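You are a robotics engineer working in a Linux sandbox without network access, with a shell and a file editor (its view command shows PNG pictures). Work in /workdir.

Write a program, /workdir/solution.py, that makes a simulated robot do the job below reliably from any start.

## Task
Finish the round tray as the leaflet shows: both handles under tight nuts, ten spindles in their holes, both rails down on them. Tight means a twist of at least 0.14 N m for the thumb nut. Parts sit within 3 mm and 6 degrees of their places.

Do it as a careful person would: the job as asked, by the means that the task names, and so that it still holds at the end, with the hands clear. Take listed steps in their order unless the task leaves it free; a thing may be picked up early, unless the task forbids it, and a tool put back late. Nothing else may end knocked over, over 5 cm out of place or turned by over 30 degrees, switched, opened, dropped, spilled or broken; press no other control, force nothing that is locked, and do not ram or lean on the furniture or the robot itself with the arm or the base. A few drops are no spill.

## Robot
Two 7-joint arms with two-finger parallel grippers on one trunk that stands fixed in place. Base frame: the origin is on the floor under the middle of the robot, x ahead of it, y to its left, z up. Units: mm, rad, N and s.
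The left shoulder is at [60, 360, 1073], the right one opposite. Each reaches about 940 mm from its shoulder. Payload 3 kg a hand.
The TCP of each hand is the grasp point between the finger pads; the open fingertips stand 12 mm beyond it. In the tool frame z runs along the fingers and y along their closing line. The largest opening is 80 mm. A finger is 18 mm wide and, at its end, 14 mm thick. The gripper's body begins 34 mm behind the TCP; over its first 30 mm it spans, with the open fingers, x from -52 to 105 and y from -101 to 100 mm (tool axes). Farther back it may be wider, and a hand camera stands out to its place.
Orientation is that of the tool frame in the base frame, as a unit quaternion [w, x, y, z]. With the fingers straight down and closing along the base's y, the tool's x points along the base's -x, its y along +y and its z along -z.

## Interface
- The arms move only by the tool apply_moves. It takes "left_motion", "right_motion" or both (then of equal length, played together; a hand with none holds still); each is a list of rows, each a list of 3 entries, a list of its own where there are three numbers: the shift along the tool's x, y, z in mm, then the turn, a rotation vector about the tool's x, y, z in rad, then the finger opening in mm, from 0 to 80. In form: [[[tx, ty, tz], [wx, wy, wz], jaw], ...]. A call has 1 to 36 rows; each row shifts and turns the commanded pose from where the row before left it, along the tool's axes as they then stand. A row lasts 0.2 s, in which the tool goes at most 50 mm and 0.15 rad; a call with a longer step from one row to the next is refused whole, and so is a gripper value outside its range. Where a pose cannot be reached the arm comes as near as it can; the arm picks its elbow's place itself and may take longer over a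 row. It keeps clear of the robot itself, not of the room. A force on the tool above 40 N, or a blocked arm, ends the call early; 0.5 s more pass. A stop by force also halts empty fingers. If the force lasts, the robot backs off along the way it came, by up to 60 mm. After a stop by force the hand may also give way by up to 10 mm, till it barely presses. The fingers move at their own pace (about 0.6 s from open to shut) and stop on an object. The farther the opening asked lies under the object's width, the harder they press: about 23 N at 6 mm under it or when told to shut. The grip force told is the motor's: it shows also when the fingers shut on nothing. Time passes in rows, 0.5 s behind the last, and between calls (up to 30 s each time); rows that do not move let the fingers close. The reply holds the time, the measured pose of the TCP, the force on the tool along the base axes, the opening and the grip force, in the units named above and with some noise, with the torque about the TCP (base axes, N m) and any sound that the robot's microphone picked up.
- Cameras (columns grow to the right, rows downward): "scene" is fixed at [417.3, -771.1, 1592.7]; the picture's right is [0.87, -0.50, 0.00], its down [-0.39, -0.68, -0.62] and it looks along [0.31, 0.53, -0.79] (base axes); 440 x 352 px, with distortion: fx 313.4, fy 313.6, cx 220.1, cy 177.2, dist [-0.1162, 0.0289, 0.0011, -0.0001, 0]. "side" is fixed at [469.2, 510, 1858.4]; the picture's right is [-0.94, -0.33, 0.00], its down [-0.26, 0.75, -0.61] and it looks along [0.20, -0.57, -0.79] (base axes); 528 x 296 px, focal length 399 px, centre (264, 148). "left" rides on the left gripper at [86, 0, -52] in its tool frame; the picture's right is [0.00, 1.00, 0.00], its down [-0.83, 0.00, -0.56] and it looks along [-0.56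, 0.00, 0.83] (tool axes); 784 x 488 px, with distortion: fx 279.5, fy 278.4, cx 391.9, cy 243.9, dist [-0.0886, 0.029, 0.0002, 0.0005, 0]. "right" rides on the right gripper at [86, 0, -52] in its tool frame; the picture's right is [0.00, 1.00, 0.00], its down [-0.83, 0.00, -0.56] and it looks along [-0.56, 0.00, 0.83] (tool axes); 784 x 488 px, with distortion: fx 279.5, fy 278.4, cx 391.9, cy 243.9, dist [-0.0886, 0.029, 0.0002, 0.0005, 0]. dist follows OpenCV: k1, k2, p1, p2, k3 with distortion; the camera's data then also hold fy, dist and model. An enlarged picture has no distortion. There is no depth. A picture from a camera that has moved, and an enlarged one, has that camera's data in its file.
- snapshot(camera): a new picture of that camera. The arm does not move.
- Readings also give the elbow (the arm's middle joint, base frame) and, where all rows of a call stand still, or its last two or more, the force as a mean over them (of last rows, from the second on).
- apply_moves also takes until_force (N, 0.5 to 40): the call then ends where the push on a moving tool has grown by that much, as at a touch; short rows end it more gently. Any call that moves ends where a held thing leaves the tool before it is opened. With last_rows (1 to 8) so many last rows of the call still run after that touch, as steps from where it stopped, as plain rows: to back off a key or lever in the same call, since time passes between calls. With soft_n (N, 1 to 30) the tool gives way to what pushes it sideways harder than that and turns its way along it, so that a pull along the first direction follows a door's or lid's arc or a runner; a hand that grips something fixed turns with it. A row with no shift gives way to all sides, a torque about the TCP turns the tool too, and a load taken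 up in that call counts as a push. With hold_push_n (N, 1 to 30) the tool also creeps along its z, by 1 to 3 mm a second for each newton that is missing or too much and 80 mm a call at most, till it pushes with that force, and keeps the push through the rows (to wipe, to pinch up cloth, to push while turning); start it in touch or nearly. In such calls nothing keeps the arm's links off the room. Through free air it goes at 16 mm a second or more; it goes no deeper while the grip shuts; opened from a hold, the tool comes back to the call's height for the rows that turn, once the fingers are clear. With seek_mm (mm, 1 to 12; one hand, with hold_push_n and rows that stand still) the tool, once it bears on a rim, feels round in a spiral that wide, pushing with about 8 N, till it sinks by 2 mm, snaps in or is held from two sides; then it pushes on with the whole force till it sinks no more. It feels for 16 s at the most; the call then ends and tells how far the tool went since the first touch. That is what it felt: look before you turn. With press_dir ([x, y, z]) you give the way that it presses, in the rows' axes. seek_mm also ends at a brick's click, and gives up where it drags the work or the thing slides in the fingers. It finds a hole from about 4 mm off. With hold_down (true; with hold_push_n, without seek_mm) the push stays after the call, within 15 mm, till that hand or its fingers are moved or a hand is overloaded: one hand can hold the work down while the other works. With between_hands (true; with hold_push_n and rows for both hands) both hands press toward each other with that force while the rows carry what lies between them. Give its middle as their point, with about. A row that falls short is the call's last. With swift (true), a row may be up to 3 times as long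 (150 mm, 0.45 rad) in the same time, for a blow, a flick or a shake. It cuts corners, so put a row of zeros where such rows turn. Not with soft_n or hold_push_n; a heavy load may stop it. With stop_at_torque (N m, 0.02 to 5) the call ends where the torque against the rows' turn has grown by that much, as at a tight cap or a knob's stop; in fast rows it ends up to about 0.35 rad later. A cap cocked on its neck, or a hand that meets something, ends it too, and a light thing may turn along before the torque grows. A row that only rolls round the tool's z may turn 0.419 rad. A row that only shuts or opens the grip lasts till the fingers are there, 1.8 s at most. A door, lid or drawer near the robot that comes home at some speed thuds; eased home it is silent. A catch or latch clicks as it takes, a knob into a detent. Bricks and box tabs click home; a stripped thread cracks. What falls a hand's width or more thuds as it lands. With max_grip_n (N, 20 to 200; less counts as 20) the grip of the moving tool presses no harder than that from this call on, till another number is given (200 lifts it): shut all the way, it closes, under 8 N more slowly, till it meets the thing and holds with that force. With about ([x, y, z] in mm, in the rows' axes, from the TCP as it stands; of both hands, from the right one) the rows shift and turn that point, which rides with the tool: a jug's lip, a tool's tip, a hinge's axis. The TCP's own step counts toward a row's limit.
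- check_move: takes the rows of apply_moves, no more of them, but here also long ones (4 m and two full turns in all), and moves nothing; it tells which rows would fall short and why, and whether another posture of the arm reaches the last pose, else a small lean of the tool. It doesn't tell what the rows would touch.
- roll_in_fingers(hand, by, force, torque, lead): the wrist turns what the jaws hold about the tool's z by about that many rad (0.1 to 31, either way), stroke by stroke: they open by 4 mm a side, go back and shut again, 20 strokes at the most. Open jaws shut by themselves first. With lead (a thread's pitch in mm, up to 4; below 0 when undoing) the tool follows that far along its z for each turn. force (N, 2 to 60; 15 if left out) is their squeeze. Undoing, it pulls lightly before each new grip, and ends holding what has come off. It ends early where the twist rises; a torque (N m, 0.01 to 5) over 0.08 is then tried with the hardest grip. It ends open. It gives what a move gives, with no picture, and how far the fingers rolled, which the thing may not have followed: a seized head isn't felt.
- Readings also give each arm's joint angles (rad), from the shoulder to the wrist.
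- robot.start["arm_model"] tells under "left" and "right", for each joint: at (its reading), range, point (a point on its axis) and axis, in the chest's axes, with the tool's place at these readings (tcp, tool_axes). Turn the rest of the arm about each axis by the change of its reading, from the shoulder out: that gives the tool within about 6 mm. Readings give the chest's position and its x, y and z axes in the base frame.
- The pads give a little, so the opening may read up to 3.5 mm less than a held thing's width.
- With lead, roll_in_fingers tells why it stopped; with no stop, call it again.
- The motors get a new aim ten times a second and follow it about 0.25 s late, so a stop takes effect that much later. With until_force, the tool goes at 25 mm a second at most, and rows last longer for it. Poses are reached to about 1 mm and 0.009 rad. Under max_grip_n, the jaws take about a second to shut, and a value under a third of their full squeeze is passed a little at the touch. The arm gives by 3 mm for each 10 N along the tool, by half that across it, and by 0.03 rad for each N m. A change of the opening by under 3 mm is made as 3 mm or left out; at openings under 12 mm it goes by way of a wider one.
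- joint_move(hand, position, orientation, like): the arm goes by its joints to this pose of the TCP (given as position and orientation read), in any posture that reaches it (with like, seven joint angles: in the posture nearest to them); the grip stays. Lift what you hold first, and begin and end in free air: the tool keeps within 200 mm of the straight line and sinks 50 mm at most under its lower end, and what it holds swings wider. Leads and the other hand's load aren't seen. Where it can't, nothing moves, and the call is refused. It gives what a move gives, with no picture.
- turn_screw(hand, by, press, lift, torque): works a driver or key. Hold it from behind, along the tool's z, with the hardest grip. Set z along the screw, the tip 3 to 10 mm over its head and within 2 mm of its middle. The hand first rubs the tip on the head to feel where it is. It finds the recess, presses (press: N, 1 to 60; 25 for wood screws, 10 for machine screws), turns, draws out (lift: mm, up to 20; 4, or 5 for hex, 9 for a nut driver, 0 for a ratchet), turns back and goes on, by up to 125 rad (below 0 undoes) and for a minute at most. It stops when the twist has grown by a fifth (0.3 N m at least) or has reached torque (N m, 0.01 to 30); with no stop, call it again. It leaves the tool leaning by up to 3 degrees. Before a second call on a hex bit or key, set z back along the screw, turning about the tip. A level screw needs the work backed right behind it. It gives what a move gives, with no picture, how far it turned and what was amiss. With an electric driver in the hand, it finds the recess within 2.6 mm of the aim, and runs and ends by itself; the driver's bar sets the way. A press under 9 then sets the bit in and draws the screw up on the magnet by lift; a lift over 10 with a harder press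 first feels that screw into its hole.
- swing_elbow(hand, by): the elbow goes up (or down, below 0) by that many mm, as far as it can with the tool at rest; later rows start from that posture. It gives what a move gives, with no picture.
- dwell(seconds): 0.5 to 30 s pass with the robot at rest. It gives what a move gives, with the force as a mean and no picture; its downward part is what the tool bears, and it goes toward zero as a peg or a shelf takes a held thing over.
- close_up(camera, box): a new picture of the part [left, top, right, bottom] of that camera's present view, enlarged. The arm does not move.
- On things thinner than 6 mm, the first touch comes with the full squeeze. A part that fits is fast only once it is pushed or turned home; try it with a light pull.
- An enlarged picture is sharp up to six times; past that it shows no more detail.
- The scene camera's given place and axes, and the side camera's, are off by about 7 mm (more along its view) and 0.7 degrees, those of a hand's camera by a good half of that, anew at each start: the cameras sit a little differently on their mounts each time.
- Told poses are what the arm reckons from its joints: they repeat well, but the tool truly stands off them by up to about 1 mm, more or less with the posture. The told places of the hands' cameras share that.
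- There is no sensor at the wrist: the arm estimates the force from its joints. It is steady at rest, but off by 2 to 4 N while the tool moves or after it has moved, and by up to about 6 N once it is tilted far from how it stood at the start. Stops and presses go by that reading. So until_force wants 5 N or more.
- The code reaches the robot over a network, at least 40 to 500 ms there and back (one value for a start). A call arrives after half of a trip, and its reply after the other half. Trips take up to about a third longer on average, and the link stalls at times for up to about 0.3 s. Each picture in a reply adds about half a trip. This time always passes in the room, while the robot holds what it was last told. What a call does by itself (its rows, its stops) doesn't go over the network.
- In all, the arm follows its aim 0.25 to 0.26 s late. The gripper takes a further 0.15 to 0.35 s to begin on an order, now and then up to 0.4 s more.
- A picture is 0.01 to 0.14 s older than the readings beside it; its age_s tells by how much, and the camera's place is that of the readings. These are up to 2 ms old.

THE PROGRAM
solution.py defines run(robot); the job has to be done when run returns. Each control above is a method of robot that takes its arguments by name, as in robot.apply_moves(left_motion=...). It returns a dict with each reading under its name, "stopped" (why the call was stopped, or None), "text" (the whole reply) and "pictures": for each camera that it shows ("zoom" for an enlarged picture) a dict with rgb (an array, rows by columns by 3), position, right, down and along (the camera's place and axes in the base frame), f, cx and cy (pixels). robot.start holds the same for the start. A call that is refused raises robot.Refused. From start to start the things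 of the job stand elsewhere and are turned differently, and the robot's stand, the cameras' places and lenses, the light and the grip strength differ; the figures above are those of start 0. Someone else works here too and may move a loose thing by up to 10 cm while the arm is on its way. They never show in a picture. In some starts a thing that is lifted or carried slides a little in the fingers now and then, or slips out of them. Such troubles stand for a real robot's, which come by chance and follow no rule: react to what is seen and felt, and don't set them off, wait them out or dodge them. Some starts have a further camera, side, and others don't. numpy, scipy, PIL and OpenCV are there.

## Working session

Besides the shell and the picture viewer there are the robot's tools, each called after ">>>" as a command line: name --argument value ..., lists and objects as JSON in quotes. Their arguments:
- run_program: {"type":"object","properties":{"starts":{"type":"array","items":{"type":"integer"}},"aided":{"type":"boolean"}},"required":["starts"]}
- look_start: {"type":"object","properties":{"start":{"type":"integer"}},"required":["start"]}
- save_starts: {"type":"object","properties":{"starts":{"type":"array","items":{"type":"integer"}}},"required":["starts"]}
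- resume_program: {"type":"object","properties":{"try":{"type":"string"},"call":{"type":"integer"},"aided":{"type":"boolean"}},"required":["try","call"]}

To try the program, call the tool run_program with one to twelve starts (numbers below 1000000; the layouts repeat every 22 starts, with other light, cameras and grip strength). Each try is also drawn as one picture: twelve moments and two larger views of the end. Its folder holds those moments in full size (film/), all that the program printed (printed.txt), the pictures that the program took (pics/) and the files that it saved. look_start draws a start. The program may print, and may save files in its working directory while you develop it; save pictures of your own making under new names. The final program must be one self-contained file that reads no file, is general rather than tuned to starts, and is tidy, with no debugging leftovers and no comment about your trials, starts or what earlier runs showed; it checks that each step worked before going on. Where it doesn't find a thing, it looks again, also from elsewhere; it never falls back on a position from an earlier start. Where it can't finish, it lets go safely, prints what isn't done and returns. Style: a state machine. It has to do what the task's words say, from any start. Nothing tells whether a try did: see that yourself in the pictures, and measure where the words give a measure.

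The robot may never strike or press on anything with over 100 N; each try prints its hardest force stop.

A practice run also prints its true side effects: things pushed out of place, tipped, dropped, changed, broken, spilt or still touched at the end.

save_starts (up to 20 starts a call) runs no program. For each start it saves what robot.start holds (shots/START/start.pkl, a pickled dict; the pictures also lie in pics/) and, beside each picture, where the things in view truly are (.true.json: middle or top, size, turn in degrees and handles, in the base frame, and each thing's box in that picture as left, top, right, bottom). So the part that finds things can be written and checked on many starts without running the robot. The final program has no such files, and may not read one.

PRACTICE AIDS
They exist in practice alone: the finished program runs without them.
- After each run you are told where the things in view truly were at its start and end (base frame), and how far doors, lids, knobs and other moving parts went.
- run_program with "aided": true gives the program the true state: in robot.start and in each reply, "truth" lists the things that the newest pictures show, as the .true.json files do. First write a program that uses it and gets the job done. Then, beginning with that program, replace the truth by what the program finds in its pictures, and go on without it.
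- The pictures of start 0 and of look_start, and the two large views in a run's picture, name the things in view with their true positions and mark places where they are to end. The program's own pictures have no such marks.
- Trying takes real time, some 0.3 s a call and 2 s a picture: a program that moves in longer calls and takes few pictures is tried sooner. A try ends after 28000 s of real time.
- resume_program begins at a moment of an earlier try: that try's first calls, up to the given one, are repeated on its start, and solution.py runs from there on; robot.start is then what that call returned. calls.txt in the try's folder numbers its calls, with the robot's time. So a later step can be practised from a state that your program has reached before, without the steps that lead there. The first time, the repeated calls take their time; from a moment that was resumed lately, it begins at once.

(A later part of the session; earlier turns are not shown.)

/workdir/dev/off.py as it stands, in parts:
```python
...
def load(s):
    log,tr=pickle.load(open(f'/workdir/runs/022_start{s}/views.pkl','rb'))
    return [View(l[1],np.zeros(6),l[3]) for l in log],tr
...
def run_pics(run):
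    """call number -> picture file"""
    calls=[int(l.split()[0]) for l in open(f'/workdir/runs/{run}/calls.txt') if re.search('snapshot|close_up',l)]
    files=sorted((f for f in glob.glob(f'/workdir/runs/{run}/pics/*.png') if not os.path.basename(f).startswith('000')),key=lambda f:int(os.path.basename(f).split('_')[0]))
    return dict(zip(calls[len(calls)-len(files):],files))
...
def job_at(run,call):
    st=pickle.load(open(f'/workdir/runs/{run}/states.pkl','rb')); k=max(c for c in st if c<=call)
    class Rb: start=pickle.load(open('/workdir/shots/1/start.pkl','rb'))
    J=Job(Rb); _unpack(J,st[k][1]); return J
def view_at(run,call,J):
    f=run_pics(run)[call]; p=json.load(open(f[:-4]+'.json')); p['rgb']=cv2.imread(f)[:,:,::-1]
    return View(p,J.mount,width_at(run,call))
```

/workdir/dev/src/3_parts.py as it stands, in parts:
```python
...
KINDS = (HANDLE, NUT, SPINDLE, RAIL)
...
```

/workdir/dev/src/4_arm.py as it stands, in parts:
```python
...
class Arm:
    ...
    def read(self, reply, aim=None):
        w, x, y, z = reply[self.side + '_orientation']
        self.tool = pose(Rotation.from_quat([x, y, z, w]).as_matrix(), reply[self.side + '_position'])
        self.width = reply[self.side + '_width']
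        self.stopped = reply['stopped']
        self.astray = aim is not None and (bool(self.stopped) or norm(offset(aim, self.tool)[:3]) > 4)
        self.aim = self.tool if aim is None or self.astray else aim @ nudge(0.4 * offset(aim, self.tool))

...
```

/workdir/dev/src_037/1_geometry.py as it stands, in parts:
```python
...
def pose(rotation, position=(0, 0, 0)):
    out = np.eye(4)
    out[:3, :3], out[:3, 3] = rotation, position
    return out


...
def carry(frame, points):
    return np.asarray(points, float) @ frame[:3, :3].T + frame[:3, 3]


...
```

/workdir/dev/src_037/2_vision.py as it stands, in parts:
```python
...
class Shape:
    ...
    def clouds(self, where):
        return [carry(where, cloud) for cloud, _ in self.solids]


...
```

```bash
cd /workdir; cat dev/lg.sh; cat dev/st.sh; dev/st.sh 040_start42 | head -50
```

```text
#!/bin/bash
# lg.sh run from to : the log between two call numbers
awk -v a=$2 -v b=$3 '/^ +#[0-9]+/{n=substr($1,2)+0} /^==/{n=$4+0} n>=a && n<=b' /workdir/runs/$1/debug.txt | grep -vE 'snapshot|close_up' | sed -E 's/ +/ /g; s/\[ /[/g; s/ \]/]/g; s/-0\. /0 /g; s/-0\.\]/0]/g; s/0\. /0 /g; s/0\.\]/0]/g; s/ q6 [0-9.]+//; s/apply //; s/stopped in row/row/; s/\(right hand\)//' | cut -c1-${4:-150}
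#!/bin/bash
# st.sh run : compact state sequence
grep '^==' /workdir/runs/$1/debug.txt | grep -v CHOOSE | awk '{n=$2; sub("SLIDE_","SL",n); sub("RUN_DOWN","RD",n); sub("TIGHTEN","TI",n); sub("SEARCH","SE",n); sub("CHECK","CK",n); sub("PLACE","PL",n); sub("PICK","PK",n); if(n=="LIFT") next; printf "%s%s ", n,$4}'; echo
PARK_LEFT0 FIND_TRAY1 CALIBRATE5 SE19 PK35 SLHOLDER42 PL46 CK60 SE63 PK72 PL81 CK103 PK106 PL115 CK129 PK132 PL141 CK155 PK158 PL167 CK181 PK184 PL193 PK206 PL215 PK227 PL235 PK247 PL255 PK266 PL274 PK285 PL293 PK304 PL312 PK323 PL331 PK342 SLHOLDER349 PL352 PK364 SE366 PK374 PL382 PK394 PL402 PK414 SE420 PK429 SE435 PK444 SE446 PK454 SE460 
```

```bash
cd /workdir/runs; python3 - <<'E'
import pickle,json,glob
for r in sorted(glob.glob('040_*')):
    D=pickle.load(open(r+'/drops.pkl','rb'))
    print(r)
    prev=None
    for n,f,at,c,tr in D:
        kind={'handle':'bow handle','rail':'curved rail','spindle':'spindle','nut':'thumb nut'}[[k for k in ('handle','rail','spindle','nut') if k in n][0]]
        its=[t for t in tr if t['name']==kind]
        import numpy as np
        new=[t for t in its if prev is None or not any(np.linalg.norm(np.subtract(t['centre'],p['centre']))<2 and p['name']==kind for p in prev)]
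        new=[t for t in new if t['tilt']>3 or kind!='spindle']
        print('  ',n[:14],'%.1f'%f,at.round(),c,[(t['centre'],t['tilt']) for t in new][:3])
        prev=(prev or [])+tr
E
```

```text
040_start29
   left handle 0.5 [ 766. -436.  852.] 209 [([765.0, -429.0, 770.0], 19), ([768.0, -657.0, 748.0], 0)]
   right handle 0.5 [ 799. -532.  851.] 242 [([793.0, -511.0, 758.0], 10)]
   far rail 0.1 [ 765. -517.  811.] 279 [([769.0, -508.0, 753.0], 40)]
   far spindle 1 0.7 [ 726. -132.  866.] 299 [([766.0, -187.0, 768.0], 90)]
   far spindle 2 0.7 [ 759. -166.  865.] 318 [([748.0, -370.0, 768.0], 90), ([749.0, -213.0, 768.0], 90)]
   far spindle 3 0.8 [ 733. -111.  865.] 337 [([784.0, -179.0, 768.0], 90)]
   far spindle 4 0.2 [673. -53. 865.] 356 []
   far spindle 5 1.0 [ 804. -106.  833.] 377 [([819.0, -161.0, 768.0], 90), ([766.0, -193.0, 768.0], 90)]
   near left nut -0.1 [637. -34. 835.] 406 []
   near right nut -0.2 [637.  16. 814.] 425 []
   far left nut 0.9 [711. -64. 843.] 445 []
   far right nut 0.7 [ 693. -133.  843.] 465 [([699.0, -156.0, 770.0], 0)]
040_start30
   left handle 0.1 [ 776. -566.  851.] 209 [([773.0, -530.0, 759.0], 8), ([777.0, -653.0, 748.0], 0)]
   right handle 0.1 [ 831. -638.  852.] 242 [([827.0, -634.0, 748.0], 0)]
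   far spindle 1 0.5 [705. -72. 864.] 288 []
   far spindle 2 0.8 [ 780. -203.  864.] 307 []
   far spindle 3 0.6 [704. -71. 864.] 326 [([745.0, -94.0, 732.0], 75), ([759.0, -159.0, 728.0], 90)]
   far spindle 4 -0.2 [659. -36. 836.] 344 []
   far spindle 5 0.8 [807. -92. 834.] 366 [([858.0, -121.0, 728.0], 90), ([760.0, -102.0, 728.0], 90)]
   near left nut 0.7 [678. -95. 842.] 396 []
   near right nut 1.0 [ 685. -259.  843.] 417 []
   far left nut 0.9 [715. -70. 843.] 438 []
   far right nut 0.3 [664.   3. 843.] 458 [([560.0, -95.0, 730.0], 86)]
040_start31
   left handle 0.9 [ 758. -291.  852.] 209 [([757.0, -269.0, 779.0], 0), ([776.0, -645.0, 748.0], 0)]
   right handle 1.0 [ 757. -461.  851.] 229 [([737.0, -422.0, 739.0], 0)]
   far rail 0.2 [ 749. -544.  831.] 262 [([753.0, -519.0, 736.0], 0)]
   far spindle 1 0.3 [678.   8. 866.] 282 [([701.0, -110.0, 728.0], 90)]
   far spindle 2 0.8 [ 761. -173.  866.] 301 [([773.0, -234.0, 768.0], 90)]
   far spindle 3 0.1 [614.  71. 865.] 320 []
   far spindle 4 -0.0 [648. -28. 863.] 338 [([614.0, -13.0, 749.0], 90)]
   far spindle 5 0.6 [798. -51. 856.] 361 [([801.0, -98.0, 730.0], 82), ([711.0, -13.0, 749.0], 90)]
   near left nut -0.1 [640. -38. 827.] 390 []
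   near right nut 0.4 [653. -85. 842.] 410 []
   far left nut -0.2 [641.  62. 821.] 429 []
   far right nut 0.2 [657.  40. 842.] 449 [([650.0, -13.0, 739.0], 90)]
040_start32
   left handle -0.3 [ 751. -601.  817.] 214 [([752.0, -601.0, 748.0], 0), ([750.0, -646.0, 748.0], 0)]
   right handle 0.7 [ 762. -521.  852.] 234 [([767.0, -477.0, 748.0], 0)]
   far rail 0.0 [ 757. -522.  840.] 254 [([763.0, -514.0, 738.0], 2)]
   far spindle 1 0.7 [ 733. -127.  865.] 274 [([764.0, -183.0, 768.0], 90)]
   far spindle 2 0.2 [723. -69. 866.] 293 [([767.0, -129.0, 768.0], 90), ([753.0, -219.0, 768.0], 90)]
   far spindle 3 -0.3 [595. 101. 827.] 311 []
   far spindle 4 1.0 [ 772. -150.  865.] 331 [([804.0, -202.0, 768.0], 90)]
   far spindle 5 0.8 [804. -71. 835.] 353 []
   near left nut 0.3 [655. -61. 842.] 383 []
   near right nut -0.1 [640.  13. 829.] 402 []
   far left nut 0.8 [702. -50. 842.] 422 []
   far right nut 0.0 [645. 106. 842.] 443 [([656.0, 67.0, 739.0], 0)]
040_start33
   left handle 0.5 [ 759. -453.  852.] 218 [([750.0, -444.0, 771.0], 31), ([765.0, -646.0, 748.0], 0)]
   right handle 0.3 [ 758. -597.  852.] 238 [([752.0, -532.0, 762.0], 0)]
   far rail 0.1 [ 810. -525.  814.] 272 []
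   far spindle 1 -0.4 [652. 102. 817.] 291 [([652.0, 113.0, 762.0], 27)]
   far spindle 2 -0.1 [706. -28. 858.] 310 [([773.0, -95.0, 728.0], 90)]
   far spindle 3 -0.1 [597. 102. 856.] 329 []
   far spindle 4 1.1 [ 763. -159.  864.] 349 [([812.0, -202.0, 768.0], 90)]
   far spindle 5 -0.4 [801.  36. 806.] 369 [([746.0, 113.0, 762.0], 30)]
   near left nut 0.3 [648. -57. 842.] 399 []
   near right nut 0.2 [641. -35. 842.] 419 []
   far left nut 0.8 [696. -54. 843.] 439 []
   far right nut 0.8 [ 686. -158.  843.] 460 [([696.0, -206.0, 770.0], 0)]
040_start34
   left handle 0.1 [ 745. -585.  851.] 210 [([727.0, -582.0, 748.0], 0), ([745.0, -654.0, 748.0], 0)]
   right handle -0.2 [ 746. -654.  827.] 229 []
   far rail 1.1 [ 808. -343.  840.] 249 [([810.0, -333.0, 767.0], 0)]
   far spindle 1 0.1 [660.  83. 865.] 269 [([679.0, 12.0, 749.0], 90)]
   far spindle 2 0.5 [ 751. -125.  865.] 288 [([760.0, -204.0, 768.0], 90)]
   far spindle 3 -0.1 [598. 103. 856.] 306 [([566.0, 65.0, 742.0], 97)]
   far spindle 4 0.8 [ 746. -127.  865.] 326 [([591.0, -144.0, 728.0], 90)]
   far spindle 5 0.4 [800. -24. 833.] 347 [([774.0, 12.0, 749.0], 90), ([659.0, 65.0, 737.0], 90)]
   near left nut 0.8 [ 672. -101.  841.] 377 []
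   near right nut 0.5 [ 666. -136.  840.] 398 []
   far left nut -0.1 [638.  62. 823.] 418 []
   far right nut 0.1 [650.  82. 841.] 438 [([583.0, 4.0, 730.0], 0)]
040_start37
   left handle 0.5 [ 768. -450.  851.] 209 [([770.0, -446.0, 770.0], 27), ([768.0, -654.0, 748.0], 0)]
   right handle -0.1 [ 768. -654.  838.] 228 []
   far spindle 1 -0.2 [650. 100. 835.] 278 []
   far spindle 2 0.3 [728. -83. 865.] 298 [([752.0, -163.0, 768.0], 90)]
   far spindle 3 -0.3 [594. 100. 827.] 316 [([550.0, 89.0, 741.0], 103)]
   far spindle 4 -0.1 [649. -30. 856.] 335 []
   far spindle 5 0.4 [804. -28. 834.] 358 [([765.0, -43.0, 749.0], 90), ([800.0, -14.0, 749.0], 90), ([648.0, 88.0, 740.0], 103)]
   near left nut 0.6 [672. -89. 842.] 388 []
   near right nut -0.1 [641.  10. 830.] 408 []
   far left nut 0.1 [ 686. -110.  842.] 443 []
   far right nut -0.2 [641.  10. 819.] 463 []
040_start42
   left handle 1.0 [ 772. -282.  851.] 218 [([772.0, -276.0, 779.0], 0), ([783.0, -650.0, 748.0], 0)]
   right handle 0.8 [ 773. -501.  851.] 238 [([770.0, -437.0, 743.0], 26)]
   far rail -0.3 [ 790. -530.  789.] 257 [([789.0, -551.0, 736.0], 0)]
   far spindle 1 0.9 [ 753. -187.  864.] 277 [([786.0, -252.0, 768.0], 90)]
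   far spindle 2 -0.3 [607. 117. 826.] 295 [([565.0, 109.0, 743.0], 113)]
   far spindle 3 0.7 [ 766. -141.  865.] 315 [([829.0, -205.0, 768.0], 90), ([783.0, -259.0, 768.0], 90)]
   far spindle 4 -0.2 [643. -19. 838.] 333 []
   far spindle 5 0.2 [802.   4. 833.] 355 [([654.0, 104.0, 742.0], 111)]
   near left nut 0.5 [657. -62. 842.] 385 []
   near right nut 0.3 [650. -57. 842.] 405 []
```

```bash
cd /workdir; dev/lg.sh 040_start42 178 209 190; python3 - <<'E'
import pickle
D=pickle.load(open('/workdir/runs/040_start42/drops.pkl','rb'))
for t in D[0][4]: print(t['name'],t['centre'],t['tilt'])
E
```

```text
 fit spindle-held v2 r2.5 1.00 [654.7 -355.5 776.6] d [0 0 0 0.1 0 0]
 #180 t314 n2 [655.2 -355.4 789.4] y1.57 [0 0] f [0.2 1.1 2.7] w 15.0 g28 
 #181 t315 n2 [655.2 -355.4 789.4] y1.57 [0 0] f [0.2 1.1 2.7] w 27.9 
== CHECK call 181 t315 cpu26 near spindle 5 try1
 #182 t316 n4 [654.8 -355.1 809.6] y1.57 [0 0] f [-0.4 0.5 1.5] w 27.9 
 #183 t318 n5 [655.2 -356.2 834.1] y1.57 [0 0] f [-2.8 0 1.4] w 27.9 
 fit tray v1 r3.0 0.99 [765. -264.1 759.7] d [0.1 0.3 0.4 0 0 -0.1]
 marks 1.00
 fit spindle v1 r4.0 0.98 [655.1 -355.4 776.5] d [0 0.2 -0.2 0 -0.1 0]
== CHOOSE call 184 t318 cpu26 near spindle 5 try0
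== PICK call 184 t318 cpu26 near rail try0
 #185 t319 n2 [655. -356. 867.1] y1.57 [0 0] f [-0.8 0.7 0.7] w 27.9 
 #186 t323 n16 [794.2 -478.6 866.3] y-0.06 [0 0] f [-0.9 -0.9 0.7] w 32.0 
 fit rail v1 r4.0 0.89 [793.5 -478.5 728.2] d [-0.2 -0.1 0 0 0 0]
 #188 t328 n21 [793.5 -478.3 773.6] y-0.06 [0 0] f [-0.8 0.9 2.] w 32.0 
 fit rail v1 r4.0 0.88 [793.4 -478.1 728.1] d [-0.1 0.4 -0.1 0 0 0]
 fit rail v1 r2.0 0.88 [793.4 -478.1 728.1] d [-0.1 0.4 -0.1 0 0 0]
 fit rail v1 r7.0 0.87 [793.4 -478.1 728.1] d [-0.1 0.4 -0.1 0 0 0]
 #190 t330 n3 [793.7 -477.9 763.3] y-0.06 [0 0] f [0.2 1.1 0] w 32.0 
 #191 t332 n7 [793.2 -478. 743.6] y-0.06 [0 0] f [0.7 -1.1 1.7] w 32.0 
 #192 t333 n2 [793.3 -478. 743.7] y-0.06 [0 0] f [-0.1 -0.6 1.5] w 20.1 g30 
== LIFT call 192 t333 cpu27 near rail try1
 #193 t335 n5 [793.4 -477.9 758.8] y-0.06 [0 0] f [-1. 0.7 -0.8] w 20.1 g29 
== PLACE call 193 t335 cpu27 near rail try1
 #194 t336 n5 [792.9 -477.5 837.4] y-0.06 [0 0] f [-0.3 -0.9 -0.6] w 20.1 g29 
 #195 t340 n16 [622.5 -263.6 837.4] y1.56 [0 -0.01] f [1.1 2.1 -0.6] w 20.1 g29 
 fit rail-held v1 r2.5 0.96 [622. -263. 821.5] d [-0.8 0 0.2 0 0 -0.1]
 fit tray v1 r4.0 0.99 [764.9 -264.2 759.3] d [-0.2 -0.2 0.1 0 0 0]
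 marks 0.99
 #197 t342 n5 [622.7 -263.9 830.8] y1.56 [0 -0.01] f [-2. 1.8 -0.5] w 20.1 g29 
 fit rail-held v1 r2.5 0.97 [621.8 -263.4 815.6] d [0 0.1 0.1 0 0 0]
 fit tray v1 r2.0 0.97 [764.7 -264.3 759.4] d [-0.2 -0.1 0.2 0 0 0]
 marks 0.97
 #199 t344 n5 [622.8 -264.2 822.5] y1.57 [0 -0.01] f [-0.1 1.3 -0.1] w 20.1 g29 
 #200 t347 n10 [623. -263.8 811.1] y1.57 [0 -0.01] f [-0.7 0.3 -1.] w 20.1 g29 
 #201 t348 n4 [623. -263.8 809.8] y1.57 [0 -0.01] f [-0.7 1.6 -0.2] w 20.1 g29 
 fit rail-held v1 r2.5 0.97 [622. -263.2 794.2] d [0 0 0 0 0 0]
 #203 t350 n2 [623. -263.8 809.8] y1.57 [0 -0.01] f [-0.7 1.6 -0.2] w 20.1 g29 
 #204 t351 n2 [623. -263.8 809.9] y1.57 [0 -0.01] f [-0.4 1.7 0.2] w 32.0 
 fit tray v1 r3.0 0.35 [765. -263.8 759.] d [0.4 0.4 -0.2 0 0 0]
 marks 0.31
 fit rail v1 r4.0 0.39 [621.7 -263.8 795.] d [0.1 0.1 1.6 1. -0.3 0.1]
 fit rail v1 r2.0 0.33 [621.8 -264. 792.9] d [0.1 -0.1 -0.6 -0.8 -0.3 -0.2]
 fit rail v1 r7.0 0.80 [618.1 -265.3 795.1] d [-3.6 -1.4 1.7 1.5 -4.8 -0.2]
 #206 t354 n9 [622.6 -264.1 849.6] y1.57 [0 -0.01] f [-1.8 1.1 1.7] w 32.0 
== CHOOSE call 206 t354 cpu28 near rail try1
== PICK call 206 t354 cpu28 left handle try0
 #207 t355 n1 [622.5 -264.2 866.8] y1.57 [0 -0.01] f [-1.5 -1.4 0.8] w 32.0 
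 #208 t359 n16 [784.8 -604.4 865.2] y-0.06 [0 0] f [-0.2 -0.9 -0.2] w 25.8 
 fit handle v1 r4.0 0.92 [785.8 -604.1 728.6] d [-0.1 0.1 0.1 0 0 -0.1]
rose tray board [765.0, -265.0, 747.0] 0
spindle [632.0, -214.0, 778.0] 5
spindle [620.0, -266.0, 778.0] 6
spindle [655.0, -357.0, 777.0] 2
spindle [629.0, -315.0, 778.0] 5
spindle [707.0, 37.0, 758.0] 0
spindle [698.0, -27.0, 758.0] 0
spindle [662.0, 109.0, 758.0] 0
spindle [675.0, -187.0, 768.0] 90
spindle [644.0, -19.0, 758.0] 0
spindle [607.0, 117.0, 758.0] 0
curved rail [635.0, -267.0, 808.0] 11
bow handle [772.0, -276.0, 779.0] 0
curved rail [789.0, -549.0, 736.0] 0
bow handle [783.0, -650.0, 748.0] 0
thumb nut [558.0, 135.0, 739.0] 0
```

```bash
cd /workdir; for s in 29 30 31 32 33 34 37; do echo $s; grep -A12 '== PLACE.*near rail' runs/040_start$s/debug.txt >/dev/null; awk '/== PLACE.*near rail/{f=1} f{print} /== CHOOSE/{if(f) exit}' runs/040_start$s/debug.txt | grep -vE 'snapshot|close_up' | tail -12 | sed -E 's/ +/ /g' | cut -c1-140; done
```

```text
29
 marks 0.97
 #190 t362 apply n5 [ 619.3 -265.3 823.5] y1.54 [-0. -0.] f [-1.7 1.3 -0.8] w 20.0 g25 
 #191 t365 apply n11 [ 619.3 -265.1 811.2] y1.54 [-0. -0.] f [-2.4 1.5 -0.7] w 20.0 g24 
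 #192 t366 apply n3 [ 619.1 -265.2 810.2] y1.54 [-0. -0.] f [-2. 1.4 -0.6] w 20.0 g25 
 fit rail-held v1 r2.5 0.97 [ 618.1 -264.8 795.3] d [-0. -0. -0. 0. -0. 0.]
 #194 t368 apply n2 [ 619.1 -265.3 810.2] y1.54 [-0. -0.] f [-2. 1.4 -0.5] w 20.0 g25 
 #195 t369 apply n2 [ 619.1 -265.3 810.2] y1.54 [-0. -0.] f [-2. 1.3 -0.2] w 32.2 
 fit tray v1 r3.0 0.39 [ 761.7 -269.7 760.2] d [ 0. 0.4 0.4 -0. 0. -0. ]
 marks 0.33
 fit rail v1 r4.0 0.97 [ 618.7 -264.1 793.9] d [-0.1 0.3 -0.3 0.1 -0.4 0.2]
 #197 t372 apply n8 [ 619.6 -265.7 850. ] y1.54 [-0. -0.] f [-1.2 1.7 -1.4] w 32.2 
== CHOOSE call 197 t372 cpu29 near rail try1
30
 marks 0.83
 #190 t336 apply n5 [ 624.8 -265. 823. ] y1.54 [-0. 0.] f [0.2 1.7 1.1] w 20.0 g41 
 #191 t339 apply n11 [ 624.3 -265.6 810.7] y1.54 [-0. 0.] f [1.1 1.1 1.4] w 20.0 g41 
 #192 t340 apply n3 [ 624.3 -265.7 809.6] y1.53 [-0. 0.] f [0.8 1. 1.7] w 20.0 g41 
 fit rail-held v1 r2.5 0.99 [ 623.3 -265. 795. ] d [ 0. 0.1 0. -0. 0.1 -0. ]
 #194 t341 apply n2 [ 624.3 -265.7 809.6] y1.53 [-0. 0.] f [0.8 1. 1.7] w 20.0 g41 
 #195 t343 apply n2 [ 624.3 -265.7 809.6] y1.53 [-0. 0.] f [0.8 1. 2.1] w 31.9 
 fit tray v1 r3.0 0.33 [ 766.7 -270.3 760. ] d [-0.1 0.4 0.7 0. -0. 0. ]
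 marks 0.24
 fit rail v1 r4.0 0.98 [ 623.3 -265.2 793.6] d [-0.6 0.3 -0.2 0.2 -0.1 -0.1]
 #197 t345 apply n8 [ 624.1 -266. 849.3] y1.53 [0. 0.] f [0.1 1.1 0.2] w 31.9 
== CHOOSE call 197 t345 cpu27 near rail try1
31
 marks 0.98
 #190 t313 apply n5 [ 605.2 -253.7 823.1] y1.55 [-0.01 -0. ] f [ 1.2 -0.1 -0.5] w 20.0 g34 
 #191 t316 apply n11 [ 605.6 -253.4 810.8] y1.55 [-0.01 -0. ] f [ 1.2 0.3 -0.5] w 20.0 g35 
 #192 t317 apply n3 [ 605.6 -253.5 810.8] y1.56 [-0. 0.] f [ 1.1 -0.4 -0.2] w 20.0 g35 
 fit rail-held v1 r2.5 0.98 [ 605.8 -253.2 795.3] d [-0. -0.2 -0. -0. -0.1 0.1]
 #194 t318 apply n2 [ 605.6 -253.5 810.9] y1.56 [-0. 0.] f [ 0.9 -0.3 -0.2] w 20.0 g35 
 #195 t319 apply n2 [ 605.7 -253.5 810.9] y1.56 [-0. 0.] f [ 1.1 -0.2 0.3] w 32.0 
 fit tray v1 r3.0 0.40 [ 748.2 -254.9 759.9] d [ 0.1 -0.2 0. 0. 0. -0.1]
 marks 0.33
 fit rail v1 r4.0 0.95 [ 604.8 -253.3 793.7] d [-0.3 -0. -0.1 0.1 -0.4 -0.1]
 #197 t322 apply n9 [ 605.3 -253.6 850.7] y1.56 [-0. 0.01] f [1.1 0. 0.8] w 32.0 
== CHOOSE call 197 t322 cpu25 near rail try1
32
 marks 0.98
 #196 t340 apply n5 [ 625.1 -260. 827.3] y1.57 [-0. -0.01] f [ 0.4 -1.2 -0.4] w 19.6 g36 
 #197 t342 apply n11 [ 625.8 -259.7 814.8] y1.56 [-0.01 -0.01] f [ 1.1 0.5 -0.1] w 19.6 g36 
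 #198 t344 apply n3 [ 626. -259.6 813.4] y1.56 [-0.01 -0.01] f [ 1.1 0.1 -1. ] w 19.6 g36 
 fit rail-held v1 r2.5 0.98 [ 625. -264.7 794.5] d [-0. -0.1 -0. -0.1 -0. 0. ]
 #200 t345 apply n2 [ 626. -259.7 813.4] y1.56 [-0.01 -0.01] f [ 1. 0.1 -1.1] w 19.6 g36 
 #201 t346 apply n2 [ 626. -259.7 813.5] y1.56 [-0.01 -0.01] f [ 1.1 0.2 -0.7] w 31.6 
 fit tray v1 r3.0 0.39 [ 767.5 -258.2 759.9] d [-0.4 0.1 0.3 0. -0. -0.1]
 marks 0.29
 fit rail v1 r4.0 0.96 [ 624.3 -265. 793.4] d [-0.7 0.4 -0.6 0.2 -0.3 -0.4]
 #203 t349 apply n9 [ 625.8 -259.6 853.7] y1.56 [-0.01 -0.01] f [ 0.5 0. -0.2] w 31.6 
== CHOOSE call 203 t349 cpu27 near rail try1
33
 marks 0.94
 #199 t398 apply n5 [ 601.6 -254.7 824.1] y1.52 [-0. -0.] f [ 0.5 -0.1 1.9] w 20.0 g30 
 #200 t401 apply n11 [ 602.1 -254.4 811.5] y1.52 [-0. -0.] f [0.8 0.7 0.6] w 20.0 g30 
 #201 t402 apply n3 [ 601.9 -254.4 810.2] y1.52 [-0. -0.] f [1. 0.4 1. ] w 20.0 g30 
 fit rail-held v1 r2.5 0.96 [ 600.7 -254.1 794.6] d [-0. -0.2 -0. -0.1 0. 0. ]
 #203 t404 apply n2 [ 601.9 -254.4 810.1] y1.52 [-0. -0.] f [1.1 0.3 1. ] w 20.0 g30 
 #204 t406 apply n2 [ 601.8 -254.4 810.2] y1.52 [-0. -0.] f [1. 0.4 1.6] w 32.0 
 fit tray v1 r3.0 0.34 [ 744. -261.6 760. ] d [-0.2 -0.1 0.3 -0. 0. -0. ]
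 marks 0.26
 fit rail v1 r4.0 0.96 [ 600.8 -254. 793.7] d [-0.5 0.3 -0.3 0.1 -0.1 -0.1]
 #206 t409 apply n9 [ 602. -254.7 849.6] y1.52 [-0. -0.] f [-0.8 -1.9 2. ] w 32.0 
== CHOOSE call 206 t409 cpu28 near rail try1
34
 marks 0.84
 #191 t325 apply n5 [ 621. -276.2 822.7] y1.65 [-0.01 -0.01] f [ 0.4 -1. 1.9] w 20.1 g30 
 #192 t328 apply n11 [ 619.9 -275.7 810.8] y1.65 [-0.01 -0.01] f [ 0.9 -0.9 1.5] w 20.1 g30 
 #193 t329 apply n3 [ 620.9 -276. 809.7] y1.65 [-0.01 -0. ] f [-0.6 1. 2.1] w 20.1 g30 
 fit rail-held v1 r2.5 0.92 [ 620.6 -276.5 794. ] d [ 0. -0. -0. 0.2 -0. 0.1]
 #195 t330 apply n2 [ 620.9 -276.1 809.7] y1.65 [-0.01 -0. ] f [-0.5 0.9 1.5] w 20.1 g30 
 #196 t332 apply n2 [ 620.8 -276.1 808.8] y1.65 [-0.01 -0. ] f [0.1 0.4 2.2] w 31.9 
 fit tray v1 r3.0 0.36 [ 762.7 -265.3 759.3] d [ 0.3 -0.2 -0.4 -0. 0. -0.1]
 marks 0.28
 fit rail v1 r4.0 0.91 [ 620.4 -276.6 793.8] d [ 0.5 0.4 0.7 0.1 -0.2 -0.1]
 #198 t334 apply n8 [ 621. -275.9 848.6] y1.65 [-0.01 -0. ] f [ 0.6 -1.2 -1.3] w 31.9 
== CHOOSE call 198 t334 cpu26 near rail try1
37
 marks 0.94
 #190 t344 apply n5 [ 626. -296.4 823.3] y1.73 [-0. -0.] f [-1.4 -0.4 0.6] w 19.9 g32 
 #191 t347 apply n11 [ 626.3 -296.8 811. ] y1.74 [-0. -0.] f [-1.2 -1.3 0.5] w 19.9 g32 
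 #192 t349 apply n3 [ 626.2 -296.9 809.9] y1.73 [-0. -0.] f [-1.8 -0.5 1.3] w 19.9 g31 
 fit rail-held v1 r2.5 0.98 [ 624. -271.5 794.8] d [ 0. -0. -0. -0. -0. 0.]
 #194 t350 apply n2 [ 626.2 -296.9 810. ] y1.73 [-0. -0.] f [-1.6 -0.4 1.1] w 19.9 g32 
 #195 t352 apply n2 [ 626.2 -296.9 810. ] y1.73 [-0. -0.] f [-1.8 -0.4 1.6] w 32.0 
 fit tray v1 r3.0 0.38 [ 766.1 -274.1 760.2] d [-0.3 -0.3 0.4 0. -0. -0.3]
 marks 0.25
 fit rail v1 r4.0 0.95 [ 622.9 -271.4 793.8] d [-0.4 0. -0.3 0.2 -0.6 -0.4]
 #197 t355 apply n9 [ 626.1 -296.9 850.4] y1.73 [-0. -0.] f [-1.8 -1.8 -0.5] w 32.0 
== CHOOSE call 197 t355 cpu25 near rail try1
```

```bash
cd /workdir; python3 - <<'E'
exec(open('/workdir/dev/off.py').read())
P=run_pics('040_start42'); ims=[cv2.imread(P[c]) for c in (198,202,205)]
P=run_pics('040_start37'); cs=[c for c in P if 185<c<200]; print(cs)
ims.append(cv2.imread(P[cs[-1]]))
cv2.imwrite('/tmp/a.png',np.vstack([np.hstack(ims[:2]),np.hstack(ims[2:])]))
E
```

```text
[187, 189, 193, 196]
```

View /tmp/a.png

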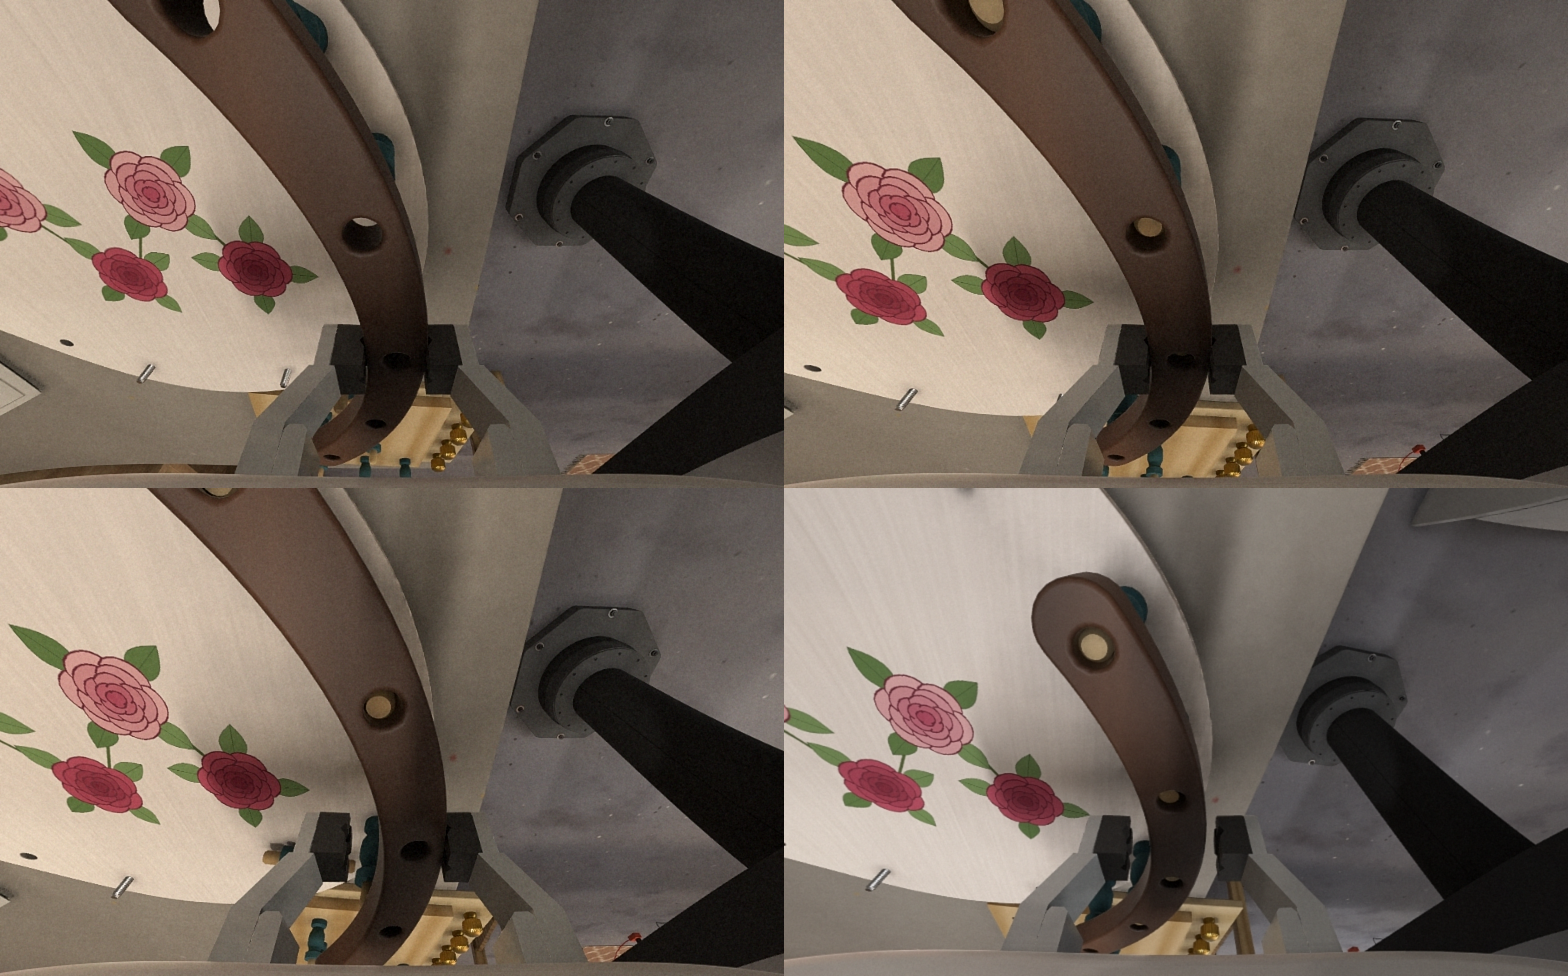

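```bash
mkdir -p /workdir/dev/tmp; cp -r /workdir/dev/src /workdir/dev/src_040; cat > /workdir/dev/drops.py <<'E'
exec(open('/workdir/dev/off.py').read())
NAMES={'handle':'bow handle','rail':'curved rail','spindle':'spindle','nut':'thumb nut'}
def cases(only=None):
    for r in sorted(glob.glob('/workdir/runs/040_*')):
        run=os.path.basename(r); P=run_pics(run)
        for n,f,at,c,tr in pickle.load(open(r+'/drops.pkl','rb')):
            kind=[k for k in KINDS if k.name in n][0]
            if only and kind.name not in only: continue
            J=job_at(run,c); calls=[k for k in P if k>c][:4]
            J.hold=None
            yield run,c,kind,J,[view_at(run,k,J) for k in calls],[t for t in tr if t['name']==NAMES[kind.name]],at
def centre(p):
    pts=np.vstack(p.kind.held.clouds(np.eye(4))); return carry(p.pose,(pts.min(0)+pts.max(0))/2)
def tilt(p): return np.degrees(np.arccos(np.clip(p.pose[2,2],-1,1)))
E
cd /workdir; python3 - <<'E'
exec(open('/workdir/dev/drops.py').read())
ims=[]
for run,c,kind,J,V,tr,at in cases():
    if (run[-2:],c) in [('29',209),('29',279),('42',238),('30',326),('34',347),('37',358),('31',449),('30',458),('33',369)]:
        v=V[1]; ims.append(cv2.resize(v.rgb[:,:,::-1].astype(np.uint8),None,fx=.8,fy=.8,interpolation=cv2.INTER_AREA)); print(run,c)
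cv2.imwrite('/tmp/a.png',np.vstack([np.hstack(ims[k:k+3]) for k in (0,3,6)]))
E
```

```text
040_start29 209
040_start29 279
040_start30 326
040_start30 458
040_start31 449
040_start33 369
040_start34 347
040_start37 358
040_start42 238
```

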